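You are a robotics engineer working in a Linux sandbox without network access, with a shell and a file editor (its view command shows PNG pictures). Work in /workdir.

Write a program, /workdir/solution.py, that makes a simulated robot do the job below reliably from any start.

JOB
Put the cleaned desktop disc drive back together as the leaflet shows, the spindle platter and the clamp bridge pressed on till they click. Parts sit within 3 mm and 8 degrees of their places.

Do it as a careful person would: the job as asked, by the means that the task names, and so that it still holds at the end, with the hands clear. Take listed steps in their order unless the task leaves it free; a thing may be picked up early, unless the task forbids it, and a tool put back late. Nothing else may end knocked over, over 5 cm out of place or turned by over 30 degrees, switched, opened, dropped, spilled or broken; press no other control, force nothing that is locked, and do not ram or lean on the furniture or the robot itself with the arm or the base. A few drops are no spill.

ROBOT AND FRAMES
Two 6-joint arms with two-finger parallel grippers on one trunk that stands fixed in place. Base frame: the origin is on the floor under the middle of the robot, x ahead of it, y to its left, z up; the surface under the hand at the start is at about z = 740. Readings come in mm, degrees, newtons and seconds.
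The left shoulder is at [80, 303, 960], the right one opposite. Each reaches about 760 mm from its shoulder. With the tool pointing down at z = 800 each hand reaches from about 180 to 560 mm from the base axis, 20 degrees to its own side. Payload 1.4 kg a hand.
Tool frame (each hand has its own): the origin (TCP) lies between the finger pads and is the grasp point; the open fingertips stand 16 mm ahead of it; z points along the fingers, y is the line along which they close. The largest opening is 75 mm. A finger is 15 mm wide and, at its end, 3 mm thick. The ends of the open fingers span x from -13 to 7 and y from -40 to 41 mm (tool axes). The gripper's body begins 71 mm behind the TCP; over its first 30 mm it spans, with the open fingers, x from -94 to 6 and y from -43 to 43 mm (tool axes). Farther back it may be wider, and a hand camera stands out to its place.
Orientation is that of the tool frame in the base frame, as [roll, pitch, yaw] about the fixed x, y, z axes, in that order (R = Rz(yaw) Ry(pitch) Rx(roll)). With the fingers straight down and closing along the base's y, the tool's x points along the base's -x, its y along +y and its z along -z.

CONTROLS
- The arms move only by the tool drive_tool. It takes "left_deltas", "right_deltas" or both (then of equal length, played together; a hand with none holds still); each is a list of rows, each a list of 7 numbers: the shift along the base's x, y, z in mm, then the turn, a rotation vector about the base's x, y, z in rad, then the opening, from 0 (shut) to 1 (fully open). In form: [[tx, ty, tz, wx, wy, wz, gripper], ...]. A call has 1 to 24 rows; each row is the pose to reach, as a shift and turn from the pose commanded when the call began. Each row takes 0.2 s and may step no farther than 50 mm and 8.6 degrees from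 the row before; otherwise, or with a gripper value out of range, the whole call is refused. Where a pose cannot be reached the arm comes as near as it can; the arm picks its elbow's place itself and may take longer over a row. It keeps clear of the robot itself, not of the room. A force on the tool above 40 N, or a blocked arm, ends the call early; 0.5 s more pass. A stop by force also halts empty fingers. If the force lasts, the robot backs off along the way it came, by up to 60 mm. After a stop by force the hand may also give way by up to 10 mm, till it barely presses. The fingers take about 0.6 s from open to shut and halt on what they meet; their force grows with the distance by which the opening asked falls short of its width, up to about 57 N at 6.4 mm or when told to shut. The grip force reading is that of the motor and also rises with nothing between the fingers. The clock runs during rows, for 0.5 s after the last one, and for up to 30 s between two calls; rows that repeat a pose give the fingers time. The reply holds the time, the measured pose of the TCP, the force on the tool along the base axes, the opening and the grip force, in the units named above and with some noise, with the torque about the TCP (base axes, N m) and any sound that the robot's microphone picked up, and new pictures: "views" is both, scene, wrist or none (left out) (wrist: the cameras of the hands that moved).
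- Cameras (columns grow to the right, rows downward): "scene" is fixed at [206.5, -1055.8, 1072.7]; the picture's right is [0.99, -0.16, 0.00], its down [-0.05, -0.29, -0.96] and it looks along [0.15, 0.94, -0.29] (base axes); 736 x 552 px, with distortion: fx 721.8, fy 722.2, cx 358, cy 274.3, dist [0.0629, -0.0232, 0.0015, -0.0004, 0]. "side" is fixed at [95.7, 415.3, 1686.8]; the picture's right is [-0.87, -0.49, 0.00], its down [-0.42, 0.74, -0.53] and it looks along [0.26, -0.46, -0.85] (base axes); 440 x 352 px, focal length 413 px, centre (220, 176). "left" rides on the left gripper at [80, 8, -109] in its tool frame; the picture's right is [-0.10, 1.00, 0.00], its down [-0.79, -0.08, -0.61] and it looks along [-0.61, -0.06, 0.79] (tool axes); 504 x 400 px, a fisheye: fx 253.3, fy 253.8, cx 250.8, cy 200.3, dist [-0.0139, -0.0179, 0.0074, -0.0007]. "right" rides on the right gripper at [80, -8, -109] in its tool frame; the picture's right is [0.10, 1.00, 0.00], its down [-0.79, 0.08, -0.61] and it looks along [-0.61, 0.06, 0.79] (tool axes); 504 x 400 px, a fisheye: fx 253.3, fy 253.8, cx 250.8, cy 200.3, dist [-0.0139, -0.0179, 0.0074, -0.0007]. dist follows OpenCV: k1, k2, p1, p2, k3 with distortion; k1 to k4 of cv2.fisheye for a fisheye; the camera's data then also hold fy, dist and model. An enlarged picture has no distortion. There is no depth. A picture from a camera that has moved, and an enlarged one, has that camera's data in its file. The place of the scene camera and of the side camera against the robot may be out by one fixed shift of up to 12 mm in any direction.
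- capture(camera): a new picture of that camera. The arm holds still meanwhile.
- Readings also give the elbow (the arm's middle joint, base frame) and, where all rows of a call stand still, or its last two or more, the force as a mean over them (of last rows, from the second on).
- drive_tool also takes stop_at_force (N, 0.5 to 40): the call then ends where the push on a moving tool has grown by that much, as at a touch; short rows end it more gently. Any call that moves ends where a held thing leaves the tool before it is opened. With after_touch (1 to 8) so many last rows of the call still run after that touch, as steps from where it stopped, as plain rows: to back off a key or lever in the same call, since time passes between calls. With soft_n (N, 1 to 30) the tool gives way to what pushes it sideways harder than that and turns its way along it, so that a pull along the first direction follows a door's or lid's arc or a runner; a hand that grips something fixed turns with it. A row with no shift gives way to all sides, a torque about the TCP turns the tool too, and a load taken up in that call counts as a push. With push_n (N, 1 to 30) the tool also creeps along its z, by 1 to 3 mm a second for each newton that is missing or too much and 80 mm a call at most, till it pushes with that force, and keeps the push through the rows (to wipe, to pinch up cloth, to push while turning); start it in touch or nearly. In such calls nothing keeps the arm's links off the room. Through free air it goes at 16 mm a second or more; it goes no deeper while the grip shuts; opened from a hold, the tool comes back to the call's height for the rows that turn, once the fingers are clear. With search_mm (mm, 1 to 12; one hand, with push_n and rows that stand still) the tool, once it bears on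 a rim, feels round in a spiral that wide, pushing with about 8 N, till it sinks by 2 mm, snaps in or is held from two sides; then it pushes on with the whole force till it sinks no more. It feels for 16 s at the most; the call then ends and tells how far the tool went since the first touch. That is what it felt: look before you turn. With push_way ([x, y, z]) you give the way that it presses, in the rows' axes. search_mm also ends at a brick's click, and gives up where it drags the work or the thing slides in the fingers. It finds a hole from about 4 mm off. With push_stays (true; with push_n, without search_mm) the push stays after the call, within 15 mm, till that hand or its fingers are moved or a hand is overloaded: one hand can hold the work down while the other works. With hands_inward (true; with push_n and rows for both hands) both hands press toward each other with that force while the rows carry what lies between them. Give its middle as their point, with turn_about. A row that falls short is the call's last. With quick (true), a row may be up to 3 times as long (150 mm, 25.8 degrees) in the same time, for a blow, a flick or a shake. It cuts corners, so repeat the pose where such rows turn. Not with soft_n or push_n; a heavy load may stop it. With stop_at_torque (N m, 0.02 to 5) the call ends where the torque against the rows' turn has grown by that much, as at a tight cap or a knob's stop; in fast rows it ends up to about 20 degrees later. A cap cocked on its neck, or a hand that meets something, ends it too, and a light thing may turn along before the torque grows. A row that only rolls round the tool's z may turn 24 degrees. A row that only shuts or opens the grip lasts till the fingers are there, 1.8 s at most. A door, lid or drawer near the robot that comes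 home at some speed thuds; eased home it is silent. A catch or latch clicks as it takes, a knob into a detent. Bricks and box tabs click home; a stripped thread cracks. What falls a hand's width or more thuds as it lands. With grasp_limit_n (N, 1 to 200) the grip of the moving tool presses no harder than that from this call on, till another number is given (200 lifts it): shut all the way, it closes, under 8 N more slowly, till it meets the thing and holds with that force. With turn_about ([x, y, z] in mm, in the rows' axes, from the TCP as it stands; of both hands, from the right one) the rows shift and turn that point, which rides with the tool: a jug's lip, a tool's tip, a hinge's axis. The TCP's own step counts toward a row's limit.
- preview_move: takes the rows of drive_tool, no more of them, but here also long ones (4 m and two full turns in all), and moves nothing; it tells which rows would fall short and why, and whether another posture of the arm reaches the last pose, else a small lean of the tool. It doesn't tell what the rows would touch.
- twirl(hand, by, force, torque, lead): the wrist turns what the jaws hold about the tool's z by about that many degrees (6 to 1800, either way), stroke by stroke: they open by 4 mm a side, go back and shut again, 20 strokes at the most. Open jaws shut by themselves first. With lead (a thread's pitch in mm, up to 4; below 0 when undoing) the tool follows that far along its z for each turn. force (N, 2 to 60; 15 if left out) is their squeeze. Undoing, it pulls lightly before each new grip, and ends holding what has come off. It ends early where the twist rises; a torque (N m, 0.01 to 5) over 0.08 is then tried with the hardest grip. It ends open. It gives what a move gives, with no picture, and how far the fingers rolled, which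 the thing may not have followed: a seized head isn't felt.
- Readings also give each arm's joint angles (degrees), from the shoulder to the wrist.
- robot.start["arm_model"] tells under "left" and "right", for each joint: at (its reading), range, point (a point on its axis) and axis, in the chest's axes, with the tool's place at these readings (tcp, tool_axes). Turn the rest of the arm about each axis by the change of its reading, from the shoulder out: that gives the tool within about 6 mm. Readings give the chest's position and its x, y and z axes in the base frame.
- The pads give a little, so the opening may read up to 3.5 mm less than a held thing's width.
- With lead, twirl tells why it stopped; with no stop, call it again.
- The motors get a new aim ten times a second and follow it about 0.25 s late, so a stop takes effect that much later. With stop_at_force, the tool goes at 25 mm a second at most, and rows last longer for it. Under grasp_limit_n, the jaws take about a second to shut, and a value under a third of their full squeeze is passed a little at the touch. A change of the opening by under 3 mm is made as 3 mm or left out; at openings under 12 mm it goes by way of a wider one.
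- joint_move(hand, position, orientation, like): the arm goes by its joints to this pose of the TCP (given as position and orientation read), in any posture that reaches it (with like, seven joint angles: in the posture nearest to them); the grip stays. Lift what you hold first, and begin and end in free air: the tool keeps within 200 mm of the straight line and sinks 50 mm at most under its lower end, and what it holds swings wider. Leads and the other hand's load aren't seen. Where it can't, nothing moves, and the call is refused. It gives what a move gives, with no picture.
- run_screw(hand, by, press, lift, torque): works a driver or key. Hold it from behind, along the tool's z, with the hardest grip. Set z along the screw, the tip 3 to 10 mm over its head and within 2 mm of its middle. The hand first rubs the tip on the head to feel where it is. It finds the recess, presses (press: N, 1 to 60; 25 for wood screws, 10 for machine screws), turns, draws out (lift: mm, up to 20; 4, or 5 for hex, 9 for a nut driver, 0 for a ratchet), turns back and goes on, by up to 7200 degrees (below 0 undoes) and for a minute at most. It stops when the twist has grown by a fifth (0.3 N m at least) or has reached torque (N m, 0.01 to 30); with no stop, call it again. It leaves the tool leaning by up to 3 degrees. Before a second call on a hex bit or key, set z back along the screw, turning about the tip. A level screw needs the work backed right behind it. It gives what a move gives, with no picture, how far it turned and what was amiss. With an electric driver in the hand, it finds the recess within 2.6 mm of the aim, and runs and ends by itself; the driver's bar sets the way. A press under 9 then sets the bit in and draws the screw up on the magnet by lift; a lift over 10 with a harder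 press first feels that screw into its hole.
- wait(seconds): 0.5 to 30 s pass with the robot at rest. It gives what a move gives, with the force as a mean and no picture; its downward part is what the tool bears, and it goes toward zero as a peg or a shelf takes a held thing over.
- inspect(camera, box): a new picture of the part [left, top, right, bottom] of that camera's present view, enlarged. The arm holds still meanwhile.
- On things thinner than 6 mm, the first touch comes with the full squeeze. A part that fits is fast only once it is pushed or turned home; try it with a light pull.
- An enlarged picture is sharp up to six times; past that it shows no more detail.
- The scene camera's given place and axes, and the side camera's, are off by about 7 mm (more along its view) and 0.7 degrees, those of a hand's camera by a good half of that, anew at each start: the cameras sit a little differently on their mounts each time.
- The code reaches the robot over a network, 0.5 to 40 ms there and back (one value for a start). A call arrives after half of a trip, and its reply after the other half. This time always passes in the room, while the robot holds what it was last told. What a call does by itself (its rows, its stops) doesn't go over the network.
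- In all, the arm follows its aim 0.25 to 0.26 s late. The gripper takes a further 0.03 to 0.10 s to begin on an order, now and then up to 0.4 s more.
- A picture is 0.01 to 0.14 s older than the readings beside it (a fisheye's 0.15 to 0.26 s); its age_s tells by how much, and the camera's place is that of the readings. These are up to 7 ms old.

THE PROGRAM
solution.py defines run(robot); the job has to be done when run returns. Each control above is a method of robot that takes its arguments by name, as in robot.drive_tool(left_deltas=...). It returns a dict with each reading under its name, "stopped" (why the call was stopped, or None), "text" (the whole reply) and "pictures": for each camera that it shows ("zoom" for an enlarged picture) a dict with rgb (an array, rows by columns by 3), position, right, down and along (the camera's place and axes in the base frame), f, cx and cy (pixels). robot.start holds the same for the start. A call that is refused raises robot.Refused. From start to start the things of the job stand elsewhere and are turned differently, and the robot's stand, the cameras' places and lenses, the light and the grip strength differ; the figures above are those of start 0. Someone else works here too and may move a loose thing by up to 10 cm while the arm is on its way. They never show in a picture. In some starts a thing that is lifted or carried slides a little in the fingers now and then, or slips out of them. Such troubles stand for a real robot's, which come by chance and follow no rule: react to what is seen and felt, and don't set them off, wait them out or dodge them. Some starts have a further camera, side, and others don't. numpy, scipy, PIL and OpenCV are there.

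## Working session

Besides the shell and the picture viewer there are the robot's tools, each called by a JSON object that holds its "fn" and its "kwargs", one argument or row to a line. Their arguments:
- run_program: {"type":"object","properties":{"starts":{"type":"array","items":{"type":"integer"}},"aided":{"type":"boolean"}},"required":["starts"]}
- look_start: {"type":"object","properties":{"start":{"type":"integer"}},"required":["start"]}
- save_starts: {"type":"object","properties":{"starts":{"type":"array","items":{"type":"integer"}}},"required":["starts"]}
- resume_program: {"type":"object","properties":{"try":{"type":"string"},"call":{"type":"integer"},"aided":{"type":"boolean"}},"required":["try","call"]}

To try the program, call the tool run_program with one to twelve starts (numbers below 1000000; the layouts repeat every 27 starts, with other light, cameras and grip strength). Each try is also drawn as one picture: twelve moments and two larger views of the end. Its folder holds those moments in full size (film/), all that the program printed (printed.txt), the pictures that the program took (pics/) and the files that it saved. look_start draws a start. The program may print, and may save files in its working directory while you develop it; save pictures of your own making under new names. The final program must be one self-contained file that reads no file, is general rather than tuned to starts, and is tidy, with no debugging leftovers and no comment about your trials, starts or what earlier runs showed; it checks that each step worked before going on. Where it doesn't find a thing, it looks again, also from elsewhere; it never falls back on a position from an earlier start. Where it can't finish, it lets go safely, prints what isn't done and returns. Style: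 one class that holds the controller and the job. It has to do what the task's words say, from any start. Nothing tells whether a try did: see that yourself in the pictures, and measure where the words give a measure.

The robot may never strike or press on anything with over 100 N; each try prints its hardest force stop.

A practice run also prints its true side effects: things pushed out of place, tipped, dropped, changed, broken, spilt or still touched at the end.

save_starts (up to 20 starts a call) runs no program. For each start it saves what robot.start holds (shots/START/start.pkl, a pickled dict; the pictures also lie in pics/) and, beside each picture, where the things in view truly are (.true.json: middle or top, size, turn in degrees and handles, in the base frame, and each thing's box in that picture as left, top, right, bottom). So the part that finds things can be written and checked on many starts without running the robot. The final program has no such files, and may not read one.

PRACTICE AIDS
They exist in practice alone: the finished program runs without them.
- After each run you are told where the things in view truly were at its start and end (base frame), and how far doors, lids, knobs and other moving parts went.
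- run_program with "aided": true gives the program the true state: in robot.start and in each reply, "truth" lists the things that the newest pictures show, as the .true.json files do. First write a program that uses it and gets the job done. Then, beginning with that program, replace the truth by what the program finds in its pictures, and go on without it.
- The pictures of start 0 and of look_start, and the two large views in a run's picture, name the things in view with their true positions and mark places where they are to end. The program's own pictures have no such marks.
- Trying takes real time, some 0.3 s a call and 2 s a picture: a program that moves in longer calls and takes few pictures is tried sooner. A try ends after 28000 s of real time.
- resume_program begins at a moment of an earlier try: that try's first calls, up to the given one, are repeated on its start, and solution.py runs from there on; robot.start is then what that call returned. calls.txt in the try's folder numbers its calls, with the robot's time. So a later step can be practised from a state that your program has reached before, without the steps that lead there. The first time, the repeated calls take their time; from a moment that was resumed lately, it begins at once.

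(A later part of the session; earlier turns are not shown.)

```bash
cd /workdir; cat src/e_space.py src/e_spot.py src/f_core.py
```

```text
# ---------------------------------------------------------------- room for the gripper

TIGHT, ROOMY, WIDE = 1.5, 5.0, 13.0
FINGER_GAP, HOVER = 4.5, 32.0
TILTS = (-10, 0, 10, 20, 28, 35, 41, 46, 50)
DOWNWARD = pose(axes=np.diag([-1.0, 1.0, -1.0]))


def reliefs_of(body):
    """Height maps of a model with 1 mm cells, widened by each of the three margins."""
    corner = np.floor(body.low[:2]) - WIDE - 2
    x, y = np.mgrid[corner[0]:body.high[0] + WIDE + 3, corner[1]:body.high[1] + WIDE + 3]
    rays = unit(np.c_[x.ravel(), y.ravel(), np.full(x.size, -1e5)])
    drops = np.concatenate([cast_on_model(body, np.array([0, 0, 1e5]), part)[0] * -part[:, 2]
                            for part in np.array_split(rays, len(rays) // 2000 + 1)])
    heights = np.maximum(1e5 - drops, -1e3).reshape(x.shape).astype(np.float32)
    return Record(corner=corner, maps={margin: cv2.dilate(heights, round_mask(margin)) for margin in (TIGHT, ROOMY, WIDE)})


def round_mask(radius):
    steps = np.arange(-int(radius), int(radius) + 1)
    return (np.hypot(steps, steps[:, None]) <= radius).astype(np.uint8)


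def cell_values(grid, cells):
    cells = np.rint(cells).astype(int)
    return grid[np.clip(cells[..., 0], 0, grid.shape[0] - 1), np.clip(cells[..., 1], 0, grid.shape[1] - 1)]


def gaps_over(reliefs, place, points, margin):
    """How far points are above a part that stands at this place."""
    local = apply(inverse(place), points)
    return local[..., 2] - cell_values(reliefs.maps[margin], local[..., :2] - reliefs.corner)


@functools.lru_cache(maxsize=None)
def gripper_points(opening):
    """Points on the underside of the gripper and its camera, in the tool's frame."""
    points = []
    for z in np.r_[15.5:-12:-3, -16:-51:-6]:
        back = np.interp(-z, [-16, 30, 50], [-6, -52, -94])
        thick = np.interp(-z, [-16, 10, 30, 50], [2.9, 7.4, 15.4, 21])
        for x in np.linspace(back, 6, 4 if z > 15 else 3):
            points += [(x, side * (opening / 2 + t), z) for side in (-1, 1) for t in (0, thick)]
    points += [(x, y, -53) for x in np.linspace(-96, 8, 8) for y in np.linspace(-60, 60, 9)]
    points += [(80 + 0.79 * v - 0.61 * w, u, -109 + 0.61 * v + 0.79 * w)
               for u in np.linspace(-32, 32, 5) for v in (-22, 0, 22) for w in (-24, 0)]
    return np.array(points)


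def tool_for_grip(grip, yaw, tilt):
    """The tool's pose on a part, leaning by tilt degrees about the closing line."""
    sine, cosine = np.sin(np.radians(tilt)), np.cos(np.radians(tilt))
    corner = 6.5 * np.sign(tilt) * (1 - max(0, 1 - abs(tilt) / 45) / cosine)
    ahead = corner * cosine - 16 * sine
    below = 16 * cosine + 6.5 * abs(sine) - 0.8 * abs(sine * cosine)
    return pose(grip.point, yaw=yaw) @ pose((ahead, 0, below), rotation([0, -np.radians(tilt), 0])) @ DOWNWARD


def grasps_of(kind):
    """All grasps of a kind of part, and the families of those that hold it in the same way."""
    grasps, families = [], {}
    for number, grip in enumerate(kind.grips):
        opening = min(75.0, grip.width + 2 * FINGER_GAP)
        points = np.vstack([gripper_points(opening), gripper_points(grip.width + 4)[:60]])
        for tilt, turn in itertools.product(TILTS, range(0, 360, 180 if kind.turns else 12)):
            tool = tool_for_grip(grip, grip.across + 90 + turn, tilt)
            if gaps_over(kind.reliefs, np.eye(4), apply(tool, gripper_points(opening)), TIGHT).min() > 0:
                families.setdefault((number, tilt, turn if kind.turns else 0), []).append(len(grasps))
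                closing = np.r_[tool[:3, 1], 0, 0, 0]
                grasps.append(Record(tool=tool, points=apply(tool, points), tilt=tilt, width=grip.width,
                                     upset=spread(0.5, (1, 1, 2)) + 2 * np.outer(closing, closing),
                                     level=grip.point[2], opening=opening, cost=grip.cost + ((tilt - 5) / 35) ** 2))
    return grasps, [np.array(family) for family in families.values()]


def holds(kind, costs):
    """The least of the grasps' costs in each family."""
    return np.minimum.reduceat(costs, [family[0] for family in kind.families], axis=-1)


def squashed(thing, width):
    """The model of a held thing, flattened between the fingers if it is soft."""
    body, across = thing.kind.body, thing.pose[1, :3]
    if not thing.kind.soft:
        return body
    stretch = np.eye(3) - np.clip(1.03 - 1.07 * width / np.ptp(body.points[:, 0]), 0, 0.3) * np.outer(across, across)
    return Record(**{**vars(body), 'stretch': stretch, 'shrink': np.linalg.inv(stretch), 'vagueness': 0.3})


def levelled(place, height):
    """The pose stood upright at a height."""
    return pose((*place[:2, 3], height), yaw=yaw_of(place))


def thinned(tools, shift=33, turn=6.5):
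    """Few enough of a path's poses to drive it at a good pace."""
    kept = [tools[0]]
    for tool, ahead in zip(tools[1:], tools[2:]):
        step = step_between(kept[-1], ahead)
        if np.linalg.norm(step[:3]) > shift or np.degrees(np.linalg.norm(step[3:])) > turn:
            kept.append(tool)
    return kept + [tools[-1]]


def paced(tools, shift, turn):
    """The poses after the first, filled in so that no step is longer than shift mm or turn degrees."""
    path = []
    for first, second in zip(tools, tools[1:]):
        run, spin = second[:3, 3] - first[:3, 3], rotation_vector(second[:3, :3] @ first[:3, :3].T)
        count = int(max(np.linalg.norm(run) / shift, np.degrees(np.linalg.norm(spin)) / turn)) + 1
        path += [pose(first[:3, 3] + run * share, rotation(spin * share) @ first[:3, :3])
                 for share in np.arange(1, count + 1) / count]
    return path


# ---------------------------------------------------------------- spotting parts in a wide picture

BENCH_LOW, BENCH_HIGH = np.array([170.0, -690.0]), np.array([840.0, 690.0])
TABLE, LIGHT, BLACKISH, REDDISH = range(4)
# Hues, as blue over red and green over both, with their classes: table, grey, red, orange, yellow, green, blue.
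HUES = np.array([(0.5, 0.05, TABLE), (0.08, 0.02, LIGHT), (-0.3, -0.22, REDDISH), (-0.9, -0.42, REDDISH),
                 (-0.6, 0.0, 4), (-1.2, 0.14, 4), (-0.6, 0.24, 5), (-1.2, 0.5, 5), (0.25, 0.35, 6), (1.0, 0.02, 7)])


def colour_classes(logs, darkest_grey, lightest_black):
    """One layer for each class of colour, from log colours that are balanced on the table."""
    red, green, blue = np.moveaxis(logs, -1, 0)[..., None]
    distance = (blue - red - HUES[:, 0]) ** 2 + 3 * (green - (red + blue) / 2 - HUES[:, 1]) ** 2
    layers = HUES[distance.argmin(-1), 2:] == np.arange(8)
    layers[..., BLACKISH] = (logs.mean(-1) < lightest_black) & (layers[..., LIGHT] | layers[..., TABLE])
    layers[..., :BLACKISH] &= logs.mean(-1, keepdims=True) > darkest_grey
    return layers


def classify(rgb):
    """The classes of colour in a wide picture, after evening out its light on the table."""
    image = cv2.GaussianBlur(rgb.astype(np.float32), (0, 0), 0.7)
    bluish = (image[..., 2] > 1.2 * image[..., 0] + 5) & (image[..., 2] > image[..., 1])
    if bluish.any():
        image *= TABLE_BLUE / np.median(image[bluish], axis=0)
    logs = np.log(image + DARK_LEVEL)
    table = colour_classes(logs, 4.2, 0)[..., TABLE:TABLE + 1].astype(np.float32)
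    excess = table * (logs - np.log(np.add(TABLE_BLUE, DARK_LEVEL))).astype(np.float32)
    light = cv2.GaussianBlur(excess, (0, 0), 16) / (cv2.GaussianBlur(table, (0, 0), 16)[..., None] + 0.03)
    return colour_classes(logs - light, 4.3, 4.6)


def bench_points(cell, height):
    x, y = np.mgrid[BENCH_LOW[0]:BENCH_HIGH[0]:cell, BENCH_LOW[1]:BENCH_HIGH[1]:cell]
    return np.dstack([x, y, np.full(x.shape, height)])


def from_above(layers, lens, camera, points):
    """A wide picture's layers at a grid of points; empty where the view is too flat."""
    pixels = fisheye_pixels(lens, apply(inverse(camera), points.reshape(-1, 3))).reshape(*points.shape[:2], 2)
    pixels[unit(points - camera[:3, 3])[..., 2] > -0.47] = -9
    return cv2.remap(layers.astype(np.float32), (pixels - 0.5).astype(np.float32), None, cv2.INTER_LINEAR)


def stencils_of(scene, cell, yaws):
    """For each yaw, where each class of colour lies on and around some models seen from above."""
    half = int((scene[0][0].radius + 12) / cell)
    x, y = np.mgrid[-half:half + 1, -half:half + 1] * cell
    rays, stencils = unit(np.c_[x.ravel(), y.ravel(), np.full(x.size, -1e4)]), []
    for yaw in yaws:
        _, logs, owner = cast([(body, pose((0, 0, -1e4), yaw=yaw) @ place) for body, place in scene], rays)
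        image = cv2.GaussianBlur(np.exp(logs).reshape(*x.shape, 3), (0, 0), 2.6 / cell)
        layers = colour_classes(np.log(image), 4.65, 4.65)
        outside = ndimage.distance_transform_edt(~ndimage.binary_fill_holes(owner.reshape(x.shape) >= 0))
        layers[..., TABLE] = (outside > 1.5) & (outside < 4.5)
        stencils.append(cv2.GaussianBlur(layers.astype(np.float32), (0, 0), 0.7) ** 2 * layers)
    return stencils


def likeness(layers, stencil):
    """How well a stencil's colours are all found, around each cell of the layers."""
    areas = stencil.sum((0, 1))
    shares = np.sqrt(areas) * (areas > max(2.5, 0.015 * areas.sum()))
    total = 0
    for layer in np.flatnonzero(shares):
        found = cv2.filter2D(layers[..., layer], -1, stencil[..., layer] / areas[layer], borderType=cv2.BORDER_CONSTANT)
        total = total + shares[layer] / shares.sum() * np.log(0.05 + 0.95 * np.maximum(found, 0))
    return np.exp(total)


def spot(layers, lens, camera, kind, scene):
    """Scored places at which a wide picture may show a kind of part; scene holds it and what sits on it."""
    cell, rest = np.clip(kind.body.radius / 14, 1.5, 5), TABLE_Z + kind.rest
    points = bench_points(cell, rest + 0.6 * kind.body.high[2])
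    above = from_above(layers, lens, camera, points)
    yaws = range(0, 360 // len(kind.turns), 15) if kind.turns else [0]
    scores = np.array([likeness(above, stencil) for stencil in stencils_of(scene, cell, yaws)])
    best = scores.max(0)
    peaks = np.argwhere((best > 0.5) & (best == ndimage.maximum_filter(best, int(1.5 * kind.body.radius / cell))))
    return [Record(kind=kind, score=best[i, j], place=pose((*points[i, j, :2], rest), yaw=yaws[scores[:, i, j].argmax()]))
            for i, j in peaks]


# ---------------------------------------------------------------- the controller

UP = np.array([0.0, 0.0, 1.0])
ON_TABLE = spread((2, 2, 0.3), (0.3, 0.3, 2))
SLID, NUDGED = spread(2.5, 5), spread(0.5, 0.4)
PADS = pose((0, 0, 12))
ANYWHERE = spread((500, 500, 0), (0, 0, 90))
MAP_CELL = 4
# Where a part is aimed, try by try, in mm outwards from the arm and across.
FEELERS = np.array([(0, 0, 0), (0, 0, 0), (-1.4, 0, 0), (0, 1.4, 0), (0, -1.4, 0), (1.4, 0, 0), (-2.2, 1.4, 0), (-2.2, -1.4, 0)])
EXTRA_MOVE, FAIR_OUTLOOK = 2, 12
# The tool's x, z and tilt for a view of the bench, and the x that is then in the middle of it.
NEAR_VIEW, FAR_VIEW = (345, 950, 0, 340), (490, 975, 26, 620)


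class Thing(Record):
    __eq__, __ne__, __hash__ = object.__eq__, object.__ne__, object.__hash__


class Setback(Exception):
    """A step did not go as it should."""


class DriveAssembly:
    """Finds the parts, keeps an estimate of them and of the arms' errors, and builds the drive."""

    def __init__(self, robot):
        self.robot, self.reply = robot, robot.start
        self.kinds = {kind.name: kind for kind in drive_parts()}
        for kind in self.kinds.values():
            kind.reliefs = reliefs_of(kind.body)
            kind.grasps, kind.families = grasps_of(kind)
        self.doubt = np.zeros((0, 0))
        self.arms = [self.new_arm('left', 1), self.new_arm('right', -1)]
        self.things = [self.new_thing(kind) for kind in self.kinds.values() for _ in kind.seats or 'a']
        self.chassis = self.things[0]
        bases = {thing.kind.name: thing for thing in self.things}
        self.steps = [Record(kind=kind, base=bases[kind.base], seat=seat, part=None)
                      for kind in self.kinds.values() for seat in kind.seats]
        self.random = np.random.default_rng(0)
        self.shots, self.sited, self.clicked = [], False, False
        self.bare = np.zeros(bench_points(MAP_CELL, 0).shape[:2], bool)
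        self.tall = np.zeros(self.bare.shape)
        self.rehearse()

    # ------------------------------------------------------------ the estimate

    def new_block(self, covariance):
        self.doubt = block_diag(self.doubt, covariance)
        return np.arange(len(self.doubt) - len(covariance), len(self.doubt))

    def new_arm(self, hand, side):
        start = self.robot.start
        links = links_of(start['arm_model'][hand], np.array(start['chest position']))
        tool, lens = read_tool(start, hand), start['pictures'][hand]
        joints = backward(links, tool)[0]
        return Record(hand=hand, side=side, links=links, lens=lens, mount=inverse(tool) @ camera_place(lens),
                      errors=np.zeros(len(ARM_DOUBTS)), block=self.new_block(first_doubt(links, joints)),
                      joints=joints, motors=joints, aim=joints, looked_from=joints, opening=75.0,
                      width=start[hand + '_grip_width'], load=None, hold=None)

    def new_thing(self, kind):
        return Thing(kind=kind, body=kind.body, pose=np.eye(4), holder=None, block=self.new_block(ANYWHERE), step=None,
                     lost=True, match=0, tried=np.zeros((2, len(kind.grasps))))

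    def present(self, *but):
        """The things whose places are known, apart from these and what rides on them."""
        def counts(item):
            return not isinstance(item, Thing) or not item.lost and item not in but and counts(item.holder)
        return [thing for thing in self.things if counts(thing)]

    def reset(self, thing, holder, place, covariance):
        """Start a thing's estimate afresh at a place in the base frame, riding on holder."""
        thing.holder, thing.pose = holder, inverse(self.where(holder)) @ place
        self.doubt[thing.block, :] = self.doubt[:, thing.block] = 0
        self.loosen(thing, covariance)

    def attach(self, thing, holder):
        """Let a thing ride on another holder from now on, keeping what is known of its place."""
        place = self.where(thing)
        change = adjoint(inverse(place)) @ (self.influence(thing) - self.influence(holder))
        thing.holder, thing.pose = holder, inverse(self.where(holder)) @ place
        self.doubt[thing.block, :] = change @ self.doubt
        self.doubt[:, thing.block] = self.doubt @ change.T

    def loosen(self, thing, covariance):
        count = 6 if thing.kind.turns else 5
        self.doubt[np.ix_(thing.block[:count], thing.block[:count])] += covariance[:count, :count]

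    def where(self, item):
        """The pose of an arm's tool or of a thing in the base frame."""
        if item is None:
            return np.eye(4)
        if hasattr(item, 'hand'):
            return tool_at(item, item.joints)
        return self.where(item.holder) @ item.pose

    def camera(self, arm, joints=None):
        return nudged(tool_at(arm, arm.joints if joints is None else joints) @ arm.mount, arm.errors[MOUNT])

    def influence(self, item):
        """How each number of the estimate moves an item, as steps in the base frame."""
        steps = np.zeros((6, len(self.doubt)))
        if hasattr(item, 'hand'):
            tool = self.where(item)
            changed = [tool_at(item, item.joints, item.errors + 1e-4 * way) for way in np.eye(len(item.errors))]
            steps[:, item.block] = adjoint(tool) @ np.array([step_between(tool, c) for c in changed]).T / 1e-4
        elif item is not None:
            steps = self.influence(item.holder)
            steps[:, item.block] += adjoint(self.where(item))
        return steps

    def sighting(self, arm, item):
        """An item's pose in an arm's camera, and how each number of the estimate changes it."""
        camera, place = self.camera(arm), self.where(item)
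        steps = self.influence(item) - self.influence(arm)
        steps[:, arm.block[MOUNT]] -= adjoint(camera)
        return inverse(camera) @ place, adjoint(inverse(place)) @ steps

    def surprise(self, arm, item, found):
        """By how many standard deviations a fit differs from what was expected."""
        expected, slope = self.sighting(arm, item)
        information = found.information + 1e-4 * np.eye(6)
        miss = step_between(expected, found.place) + np.linalg.solve(information, found.pull)
        return np.sqrt(miss @ np.linalg.solve(slope @ self.doubt @ slope.T + found.bias + np.linalg.inv(information), miss))

    def absorb(self, arm, item, found):
        """Correct the estimate by a fit (an iterated Kalman step)."""
        damping = np.linalg.inv(np.eye(6) + found.information @ found.bias)
        information, pull = damping @ found.information, damping @ found.pull
        done = np.zeros(len(self.doubt))
        for last in (False, True):
            expected, slope = self.sighting(arm, item)
            gain = self.doubt @ slope.T @ np.linalg.inv(np.eye(6) + information @ slope @ self.doubt @ slope.T)
            step = gain @ (information @ (step_between(expected, found.place) + slope @ done) + pull) - done
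            if last:
                self.doubt -= gain @ information @ slope @ self.doubt
            carry = self.correct(step)
            done, self.doubt = carry @ (done + step), carry @ (self.doubt + self.doubt.T) @ carry.T / 2

    def correct(self, step):
        """Shift the estimate by a step; gives the matrix that carries errors over into the things' new axes."""
        carry = np.eye(len(step))
        for arm in self.arms:
            arm.errors += step[arm.block]
        for thing in self.things:
            change = nudged(np.eye(4), step[thing.block])
            thing.pose = thing.pose @ change
            carry[np.ix_(thing.block, thing.block)] = adjoint(inverse(change))
        return carry

    def forget_play(self, arm):
        """The play in an arm is another after each move."""
        travel = joint_travel(arm.joints, arm.looked_from)
        keep = np.exp(-travel / 40) * (1 - 0.02 * min(1.0, travel))
        play = arm.block[PLAY]
        arm.errors[PLAY] *= keep
        self.doubt[play, :] *= keep
        self.doubt[:, play] *= keep
        self.doubt[play, play] += (1 - keep ** 2) * ARM_DOUBTS[PLAY] ** 2
        arm.looked_from = arm.joints

    # ------------------------------------------------------------ looking

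    def zoom(self, arm, box):
        picture = self.robot.inspect(camera=arm.hand, box=[int(v) for v in box])['pictures']['zoom']
        follow(arm, backward(arm.links, camera_place(picture) @ inverse(arm.mount))[0])
        self.forget_play(arm)
        return view_of(picture)

    def zoom_on(self, arm, points, border=8):
        """An enlarged picture that shows these points of the base frame."""
        size = np.array(arm.lens['rgb'].shape[1::-1])
        pixels = np.clip(fisheye_pixels(arm.lens, apply(inverse(self.camera(arm)), points)), 0, size)
        half = np.clip(np.ptp(pixels, axis=0).max() / 2 + border, 32, 125)
        middle = np.clip((pixels.min(0) + pixels.max(0)) / 2, half, size - half)
        return self.zoom(arm, np.r_[middle - half, middle + half])

    def scene_for(self, arm, but):
        """Everything known, apart from one item, as models in an arm's camera."""
        back = inverse(self.camera(arm))
        scene = [(thing.body, back @ self.where(thing)) for thing in self.present() if thing is not but]
        return scene + [(gripper_model(arm.width), back @ self.where(arm))] * (but is not arm)

    def fit_item(self, arm, view, item, extra=0, change=np.eye(4), share=1.0):
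        """Fit an item's model to a picture; None if it does not show there."""
        body = gripper_model(arm.width) if item is arm else item.body
        expected, slope = self.sighting(arm, item)
        covariance = 1.5 * slope @ self.doubt @ slope.T + spread(0.7, 0.5) + extra
        found = fit(view, body, expected @ change, covariance, self.scene_for(arm, item))
        return found if found and found.match > share * (0.72 if item is arm else item.kind.match) else None

    def look(self, arm, thing, upset=ON_TABLE):
        """Take a close look at a thing that may have been upset by so much; tells whether it showed."""
        self.forget_play(arm)
        expected, slope = self.sighting(arm, thing)
        unsure = np.sqrt(np.linalg.eigvalsh((slope @ self.doubt @ slope.T + upset)[:3, :3])[-1])
        border = 6 + 2 * unsure / np.linalg.norm(expected[:3, 3]) * arm.lens['f']
        found = self.fit_item(arm, self.zoom_on(arm, apply(self.where(thing), thing.body.points), border), thing, upset)
        if found:
            if self.surprise(arm, thing, found) > 4.5:
                self.loosen(thing, upset)
            self.absorb(arm, thing, found)
        return bool(found)

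    def look_at_fingers(self, arm):
        tips = apply(self.where(arm), [(0, side * (arm.width / 2 + 8), z) for side in (-1, 1) for z in (16, -25)])
        found = self.fit_item(arm, self.zoom_on(arm, tips, 15), arm)
        if found:
            self.absorb(arm, arm, found)
        return bool(found)
```

```bash
cd /workdir; cat src/g_move.py src/h_find.py src/i_plan.py
```

```text
    # ------------------------------------------------------------ moving

    def send(self, arm, readings, passing=(), **options):
        """Drive through tool poses as the arm reads them; tells whether the call ran to its end."""
        origin = forward(arm.links, arm.aim)
        rows = [[*(step[:3, 3] - origin[:3, 3]).tolist(), *rotation_vector(step[:3, :3] @ origin[:3, :3].T).tolist(),
                 arm.opening / 75] for step in readings]
        self.reply = self.robot.drive_tool(**{arm.hand + '_deltas': rows}, **options)
        whole = not self.reply['stopped'] and 'out of reach' not in self.reply['text']
        for motors in [*passing, backward(arm.links, read_tool(self.reply, arm.hand))[0]]:
            follow(arm, motors)
        arm.aim = backward(arm.links, readings[-1])[0] if whole else arm.motors
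        arm.width = self.reply[arm.hand + '_grip_width']
        self.clicked |= 'snap' in self.reply['text']
        if arm.load and 'left the tool' in self.reply['text']:
            thing = arm.load
            self.let_go(arm, None, SLID)
            self.lose(thing, 'has slipped out of the fingers')
        return whole

    def go(self, arm, tools, pace=35, hold=2, touching=False):
        """Drive the tool through true poses; in free air, learn how far the arm sags from its aim."""
        path = joints_for(arm, np.array(paced([self.where(arm), *tools], pace, 7)))[0]
        motors, aims = aims_along(arm, np.clip(path, *arm.links.limits.T))
        trust = 1 - 0.65 * np.exp(-joint_travel(arm.joints, path[-1]) / 12)
        readings = paced(forward(arm.links, np.vstack([arm.aim, aims])), 48, 8.4)
        readings += readings[-1:] * hold
        for first in range(0, len(readings), 24):
            if not self.send(arm, readings[first:first + 24], () if touching else motors[:-1]):
                if touching:
                    return
                raise Setback(f"the {arm.hand} arm was stopped ({self.reply['stopped'] or 'out of reach'})")
        if not touching:
            arm.aim = arm.aim + trust * (arm.motors - motors[-1])

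    def bear(self, arm, rest, force):
        """Press the held thing straight down with a force, by aiming the soft joints past their angles at rest."""
        heights = (forward(arm.links, rest + 1e-4 * np.eye(7, 6)) @ arm.load.pose)[:, 2, 3]
        aim = rest - force * (heights[:6] - heights[6]) / 1e-4 / STIFFNESS
        readings = paced(forward(arm.links, np.array([arm.aim, aim])), 30, 5)
        return self.send(arm, readings + readings[-1:] * 2)

    def set_fingers(self, arm, opening, force=200):
        arm.opening = float(np.clip(opening, 0, 75))
        self.send(arm, [forward(arm.links, arm.aim)] * 3, grasp_limit_n=force)

    def settle(self, arm, target, tolerance):
        """Correct the tool's place until it is within a tolerance sideways."""
        for attempt in range(7):
            miss = target[:3, 3] - self.where(arm)[:3, 3]
            if np.hypot(*miss[:2]) < tolerance * (1 + 0.15 * attempt) and abs(miss[2]) < 1.5:
                break
            self.go(arm, [target], pace=8, hold=1)

    def rise(self, arm, height, pace=10):
        self.go(arm, [shifted(self.where(arm), UP * height)], pace=pace)

    def gaps(self, points, margin, but=()):
        """How far points are above the table and all that stands on it."""
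        gaps = points[..., 2] - TABLE_Z - cell_values(self.tall, (points[..., :2] - BENCH_LOW) / MAP_CELL)
        low, high = points.reshape(-1, 3).min(0), points.reshape(-1, 3).max(0)
        for thing in self.present(*but):
            place, reach = self.where(thing), thing.kind.body.radius + margin + 5
            if np.all((place[:2, 3] > low[:2] - reach) & (place[:2, 3] < high[:2] + reach)):
                gaps = np.minimum(gaps, gaps_over(thing.kind.reliefs, place, points, margin))
        return gaps

    def travel(self, arm, target, margin=18):
        """Rise, cross over everything in between and come down at the target."""
        goal = np.clip(joints_for(arm, target)[0], *arm.links.limits.T)
        tools = tool_at(arm, np.linspace(arm.joints, goal, int(joint_travel(goal, arm.joints) / 1.5) + 2))
        points = gripper_points(round(max(arm.width, arm.opening)))
        if arm.load:
            points = np.vstack([points, apply(arm.load.pose, outline(arm.load.kind.body, 1e3 * UP, 8)[0])])
        swept = points @ tools[:, :3, :3].transpose(0, 2, 1) + tools[:, None, :3, 3]
        levels = tools[:, 2, 3] + margin - self.gaps(swept, WIDE, [arm.load]).min(1)
        levels[[0, -1]] = np.maximum(levels[[0, -1]], tools[[0, -1], 2, 3])
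        tools[:, 2, 3] = np.minimum(np.maximum.accumulate(levels), np.maximum.accumulate(levels[::-1])[::-1])
        self.go(arm, [*thinned(tools), target])

    def park(self, arm):
        """Move an arm up to its own side, out of the other's way."""
        place = pose((290, arm.side * 400, 960), yaw=arm.side * 15) @ DOWNWARD
        if np.linalg.norm(step_between(self.where(arm), place)[:3]) > 40:
            self.travel(arm, place, margin=40)

    def call_on(self, arm):
        self.park(self.arms[arm.side > 0])

    # ------------------------------------------------------------ finding the parts

    def lookouts(self, aside=0):
        """The arms and tool poses from which the bench is searched, with the middle of each view."""
        return [Record(arm=arm, middle=np.array([ahead, arm.side * y + aside]),
                       tool=pose((x, arm.side * y + aside, z), rotation([0, -np.radians(tilt), 0])) @ DOWNWARD)
                for arm in self.arms
                for (x, z, tilt, ahead), y in ((NEAR_VIEW, 130), (FAR_VIEW, 130), (FAR_VIEW, 400), (NEAR_VIEW, 400))]

    def hidden(self, arm):
        """Where the gripper and its load fill an arm's wide picture."""
        rays, tool = fisheye_rays(arm.lens, 4), inverse(self.camera(arm)) @ self.where(arm)
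        scene = [(gripper_model(arm.width), tool)] + ([(arm.load.kind.body, tool @ arm.load.pose)] if arm.load else [])
        covered = (cast(scene, rays.reshape(-1, 3))[2] >= 0).reshape(rays.shape[:2])
        return np.kron(ndimage.binary_dilation(covered, iterations=3), np.ones((4, 4), bool))

    def assembly(self, thing):
        """A thing and all that rides on it, as models in its own frame."""
        return [(thing.kind.body, np.eye(4))] + [(body, rider.pose @ place) for rider in self.things
                                                 if rider.holder is thing for body, place in self.assembly(rider)]

    def scan(self, arm):
        """Take a wide picture, and a close look at whatever in it may be a part."""
        layers = classify(self.robot.capture(camera=arm.hand)['pictures'][arm.hand]['rgb'])
        layers[self.hidden(arm)] = False
        self.shots.append(Record(arm=arm, joints=arm.joints, layers=layers[..., [TABLE, REDDISH]]))
        for kind in sorted(self.kinds.values(), key=lambda kind: -kind.body.radius):
            loose = [thing for thing in self.things if thing.kind is kind and thing.holder is None]
            if loose:
                camera = self.camera(arm)
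                spots = spot(layers, arm.lens, camera, kind, self.assembly(loose[0]))
                guesses = [inverse(camera) @ each.place for each in sorted(spots, key=lambda each: -each.score)]
                for guess in [g for g in guesses if not self.screened(arm, apply(g, kind.body.centre), loose)][:len(loose) + 1]:
                    self.examine(arm, loose, guess)

    def screened(self, arm, point, but):
        """Whether a known thing lies between an arm's camera and a point in its frame."""
        back = inverse(self.camera(arm))
        scene = [(thing.kind.body, back @ self.where(thing)) for thing in self.present(*but)]
        return cast(scene, unit(point)[None])[0][0] < np.linalg.norm(point) + 8

    def examine(self, arm, candidates, guess):
        """Look closely at a place in an arm's camera where one of these like things seems to be."""
        def distance(thing):
            expected, slope = self.sighting(arm, thing)
            miss = step_between(expected, guess)[:3]
            return miss @ np.linalg.solve((slope @ self.doubt @ slope.T + vague)[:3, :3], miss)

        kind, sight = candidates[0].kind, np.r_[inverse(guess)[:3, 3], 0, 0, 0]
        vague = spread(2 + kind.body.radius / 20, (3, 3, 5)) + 0.035 ** 2 * np.outer(sight, sight)
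        thing = min((thing for thing in candidates if not thing.lost and distance(thing) < 16), key=distance,
                    default=next((thing for thing in candidates if thing.lost), None))
        if thing is None:
            return
        view = self.zoom_on(arm, apply(self.camera(arm) @ guess, kind.body.points), 12)
        if thing.lost:
            guesses = [guess @ pose(yaw=yaw) for yaw in (range(0, 360 // len(kind.turns), 90) if kind.turns else [0])]
        else:
            expected, slope = self.sighting(arm, thing)
            guesses = [pose(guess[:3, 3], expected[:3, :3])]
            vague[3:, 3:] = (1.5 * slope @ self.doubt @ slope.T + spread(0, 0.5))[3:, 3:]
        back = inverse(self.camera(arm))
        around = [(other.kind.body, back @ self.where(other)) for other in self.present(thing)]
        around.append((gripper_model(arm.width), back @ self.where(arm)))
        fits = [fit(view, kind.body, guess, vague, around + [(body, guess @ place) for body, place in self.assembly(thing)[1:]])
                for guess in guesses]
        found = max((each for each in fits if each), key=lambda each: each.match, default=None)
        self.note(arm, view, thing, found)
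        if found and found.match > max(kind.match, 0.65):
            self.enter(arm, thing, found)

    def enter(self, arm, thing, found):
        """Take a fit from afar into the estimate; if it contradicts a poorer one, it replaces that."""
        sight, poor = np.r_[inverse(found.place)[:3, 3], 0, 0, 0], 1 + 3 * (found.match < 0.9) * (thing.kind.slant > 1)
        found.bias = found.bias + poor ** 2 * (spread(0.5, 0.7) + 0.007 ** 2 * np.outer(sight, sight))
        if thing.lost or self.surprise(arm, thing, found) > 7:
            if not thing.lost and found.match < thing.match:
                return
            self.reset(thing, None, levelled(self.camera(arm) @ found.place, TABLE_Z + thing.kind.rest),
                       ANYWHERE + thing.kind.lie)
            thing.lost, thing.match = False, found.match
        self.absorb(arm, thing, found)

    def note(self, arm, view, thing, found):
        pass

    def footprint(self, thing, margin):
        """The cells of the bench's map that a thing covers."""
        return gaps_over(thing.kind.reliefs, self.where(thing), bench_points(MAP_CELL, TABLE_Z - 100), margin) < 0

    def map_bench(self):
        """Work out where the table is bare, or would be without the parts, and where something tall may stand."""
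        points = bench_points(MAP_CELL, TABLE_Z)
        seen = np.max([from_above(shot.layers, shot.arm.lens, self.camera(shot.arm, shot.joints), points)
                       for shot in self.shots], axis=0)
        pink = ndimage.binary_opening(seen[..., 1] > 0.5, round_mask(5))
        self.bare |= seen[..., 0] > 0.9
        low = self.bare | ndimage.binary_dilation(pink, iterations=3)
        for thing in self.present():
            if thing.holder is None:
                covered = self.footprint(thing, WIDE)
                low |= covered
                if thing.pose[2, 3] < TABLE_Z + 2 and tilt_of(thing.pose) < 2:
                    self.bare |= covered & ~pink
        unknown = ndimage.binary_opening(~low & (points[..., 0] > 520), round_mask(5))
        self.tall = ndimage.maximum_filter(np.minimum(1.8 * MAP_CELL * np.cumsum(unknown, axis=0), 280), 3)

    def survey(self):
        """Look over the whole bench with both hands, and once more from other places if a part is missing."""
        for aside in (0, -70):
            for lookout in self.lookouts(aside):
                if not aside or any(thing.lost for thing in self.things):
                    self.scan_from(lookout)
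                    self.look_at_fingers(lookout.arm)
        self.map_bench()
        cover = max(self.present(), key=lambda thing: thing.kind.slant, default=self.chassis)
        for thing in self.things:
            if thing.lost:
                thing.pose = cover.pose

    def scan_from(self, lookout):
        self.call_on(lookout.arm)
        self.travel(lookout.arm, lookout.tool, margin=60)
        self.scan(lookout.arm)

    def search(self, thing, views):
        """Look for a lost thing from up to so many lookouts around its last place; tells whether it was found."""
        last = self.where(thing)[:2, 3]
        lookouts = [lookout for aside in (0, -70, 60) for lookout in self.lookouts(aside)]
        for lookout in sorted(lookouts, key=lambda lookout: np.linalg.norm((lookout.middle - last) * [1, 0.5]))[:views]:
            if thing.lost:
                self.scan_from(lookout)
        self.map_bench()
        return not thing.lost

    # ------------------------------------------------------------ planning

    def posture_costs(self, kind, places, lifts=(0, HOVER)):
        """The cost of each arm's grasps of a kind at each of these places, clearance aside."""
        tools = np.asarray(places)[..., None, :, :] @ np.array([grasp.tool for grasp in kind.grasps])
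        costs = [np.max([posture_cost(arm, pose(UP * lift) @ tools) for lift in lifts], 0) for arm in self.arms]
        return np.stack(costs, -2) + [grasp.cost / 2 for grasp in kind.grasps]

    def room_costs(self, thing, place, but=()):
        """What its surroundings at a place add to each grasp of a thing; infinite where there is no room."""
        points = apply(place, np.array([grasp.points for grasp in thing.kind.grasps]))
        tight, roomy = (self.gaps(points, margin, [thing, *but]).min(1) for margin in (TIGHT, ROOMY))
        unseen = (points[..., 2] < TABLE_Z + 15) & ~cell_values(self.bare, (points[..., :2] - BENCH_LOW) / MAP_CELL)
        return np.where(tight < -0.5, np.inf, 0.8 * (roomy < -0.5) + 1.5 * unseen.any(1))

    def grasp_costs(self, thing, place=None, but=()):
        """The cost of each arm's grasps of a thing at a place, or of going on with the grasp that holds it now."""
        if place is None and hasattr(thing.holder, 'hand'):
            return np.array([[0 if arm.load is thing and arm.hold is grasp else np.inf for grasp in thing.kind.grasps]
                             for arm in self.arms])
        place = self.where(thing) if place is None else place
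        return self.posture_costs(thing.kind, place) + self.room_costs(thing, place, but) + thing.tried

    def rehearse(self):
        """Build the drive in thought, to learn where each seat lies and which grasps have room there."""
        self.chassis.pose, self.chassis.lost = pose((*BENCH_HIGH / 2, TABLE_Z + 20)), False
        for step, thing in zip(self.steps, self.things[1:]):
            thing.holder, thing.pose, thing.lost = step.base, step.seat, False
            step.places = [inverse(self.chassis.pose) @ self.where(thing) @ pose(yaw=turn) for turn in thing.kind.turns or [0]]
            step.room = self.room_costs(thing, self.where(thing))
            step.strain = np.array([(grasp.tilt / 25) ** 2 * (1 + thing.kind.clicks) for grasp in thing.kind.grasps])
        for thing in self.things:
            thing.holder, thing.lost = None, True

    def free_places(self, thing, but=(), reserved=False):
        """Poses at which a thing could stand on the bare table within easy reach."""
        taken = ndimage.binary_dilation(~self.bare, iterations=2) | reserved
        for other in self.present(thing, *but):
            taken |= self.footprint(other, WIDE)
        body, spots = thing.kind.body, np.mgrid[290:579:18, -528:529:22].reshape(2, -1).T
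        floor = np.stack(np.meshgrid(*(np.linspace(body.low[i], body.high[i], 2 + int(body.radius / 4)) for i in (0, 1))), -1)
        places = []
        for yaw in range(0, 360, 20) if thing.kind.turns else [0]:
            cells = (spots[:, None] + floor.reshape(-1, 2) @ pose(yaw=yaw)[:2, :2].T - BENCH_LOW) / MAP_CELL
            places += [pose((*spot, TABLE_Z), yaw=yaw) for spot in spots[~cell_values(taken, cells).any(1)]]
        return self.random.permutation(np.reshape(places, (-1, 4, 4)))[:500]

    def transfer(self, thing, taking, giving, goal):
        """The cheapest choice of an arm and a hold, given the grasps' costs where a thing is and at its goal."""
        kind = thing.kind
        costs = holds(kind, taking) + holds(kind, giving)
        arm, hold = np.unravel_index(costs.argmin(), costs.shape)
        take, give = (kind.grasps[kind.families[hold][each[arm, kind.families[hold]].argmin()]] for each in (taking, giving))
        return Record(thing=thing, arm=self.arms[arm], take=take, give=give, goal=goal, cost=costs.min(), step=None)

    def stopover(self, thing, taking, onward, goal, limit=np.inf, reserved=False):
        """The best transfer to a free place from which the thing can go on to a goal at the costs onward."""
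        kind, best = thing.kind, Record(cost=limit)
        if taking.min() + onward.min() + EXTRA_MOVE < limit:
            places, ends = self.free_places(thing, reserved=reserved), np.array([self.where(thing), goal])[:, :2, 3]
            legs = np.linalg.norm(places[:, None, :2, 3] - ends, axis=2).sum(1) - np.linalg.norm(ends[1] - ends[0])
            detours, rough = EXTRA_MOVE + legs / 600, holds(kind, self.posture_costs(kind, places, [0]))
            bounds = detours + sum((rough + holds(kind, costs)).min((1, 2)) for costs in (taking, onward))
            for index in np.argsort(bounds)[:25]:
                if bounds[index] < best.cost:
                    there = self.grasp_costs(thing, places[index])
                    move = self.transfer(thing, taking, there, places[index])
                    move.cost += self.transfer(thing, there, onward, goal).cost + detours[index]
                    best = min(best, move, key=lambda move: move.cost)
        return best if best.cost < limit else None

    def set_aside(self, thing, reserved):
        """A transfer that takes a thing off the reserved cells of the bench."""
        taking = self.grasp_costs(thing)
        return self.stopover(thing, taking, np.zeros(taking.shape), self.where(thing), reserved=reserved)

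    def make_room(self, thing):
        """A transfer of a neighbour that keeps the gripper from a thing."""
        place = self.where(thing)
        reserved = np.linalg.norm(bench_points(MAP_CELL, place[2, 3]) - place[:3, 3], axis=-1) < thing.kind.body.radius + 40
        others = [other for other in self.present(thing) if other.holder is None]
        for other in sorted(others, key=lambda other: self.grasp_costs(thing, but=[other]).min() + other.kind.body.radius / 40):
            if np.isfinite(self.grasp_costs(thing, but=[other])).any():
                move = self.set_aside(other, reserved | self.footprint(other, WIDE))
                if move:
                    return move
        return None

    def route(self, thing, goals, giving):
        """The first transfer on a thing's cheapest way to one of the goals, or None."""
        taking = self.grasp_costs(thing)
        direct = min((self.transfer(thing, taking, *pair) for pair in zip(giving, goals)), key=lambda move: move.cost)
        detour = self.stopover(thing, taking, np.min(giving, 0), goals[0], direct.cost)
        return detour or (direct if np.isfinite(direct.cost) else None)

    def outlook(self, sites):
        """What the steps that are left would cost with the chassis at each of these sites."""
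        total = np.zeros(len(sites))
        steps = [step for step in self.steps if not step.part]
        for step, thing in zip(steps, [thing for thing in self.things[1:] if not thing.step]):
            taking = holds(step.kind, self.grasp_costs(thing, but=[self.chassis]))
            taking = np.minimum(taking - taking.min(), EXTRA_MOVE + 1) if np.isfinite(taking).any() and not thing.lost else 0
            alive = np.isfinite(total)
            giving = self.posture_costs(step.kind, sites[alive, None] @ step.places, [0]) + step.room + step.strain
            total[alive] += (holds(step.kind, giving) + taking).min((1, 2, 3))
        return total

    def site_move(self):
        """The next transfer towards a better site for the chassis; None if it is best left where it is."""
        chassis, taking = self.chassis, self.grasp_costs(self.chassis)
        staying = self.outlook(self.where(chassis)[None])[0] - EXTRA_MOVE - len(self.assembly(chassis))
        if staying < FAIR_OUTLOOK:
            return None
        small = [thing for thing in self.present(chassis) if thing.holder is None and thing.kind.body.radius < 75]
        sites = self.free_places(chassis, small)
        rims = [apply(self.where(thing), thing.kind.body.points) * [1, 1, 0] for thing in small]
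        in_way = [[thing for thing, rim in zip(small, rims) if gaps_over(chassis.kind.reliefs, site, rim, WIDE).min() < 0]
                  for site in sites]
        rough = self.posture_costs(chassis.kind, sites, [0])
        costs = self.outlook(sites) + (EXTRA_MOVE + 1) * np.array([len(things) for things in in_way])
        costs += np.linalg.norm((sites - chassis.pose)[:, :2, 3], axis=1) / 120
        bounds = costs + np.minimum((taking + rough).min((1, 2)), taking.min() + rough.min((1, 2)) + 2 * EXTRA_MOVE)
        for _ in range(20):
            if bounds.min(initial=np.inf) >= staying:
                break
            index = bounds.argmin()
            bounds[index], site = np.inf, sites[index]
            move = self.route(chassis, [site], [self.grasp_costs(chassis, site, in_way[index])])
            if move and in_way[index]:
                blocker = max(in_way[index], key=lambda thing: thing.kind.body.radius)
                reserved = gaps_over(chassis.kind.reliefs, site, bench_points(MAP_CELL, 0), WIDE) < 0
                move = self.set_aside(blocker, ndimage.binary_dilation(reserved, iterations=4))
                bounds[[blocker in things for things in in_way]] = np.inf
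            if move:
                return move
        return self.make_room(chassis) if np.isinf(taking).all() and np.isinf(staying) else None

    def step_move(self, step):
        """The next transfer towards filling a step's seat, or None."""
        goals = [self.where(step.base) @ step.seat @ pose(yaw=turn) for turn in step.kind.turns or [0]]
        spares = [thing for thing in self.present() if thing.kind is step.kind and not thing.step]
        for thing in sorted(spares, key=lambda thing: self.grasp_costs(thing).min()):
            move = self.route(thing, goals, [self.grasp_costs(thing, goal) + step.strain for goal in goals])
            if move and any(move.goal is goal for goal in goals):
                move.step = step
            move = move or self.make_room(thing)
            if move:
                return move
        return None
```

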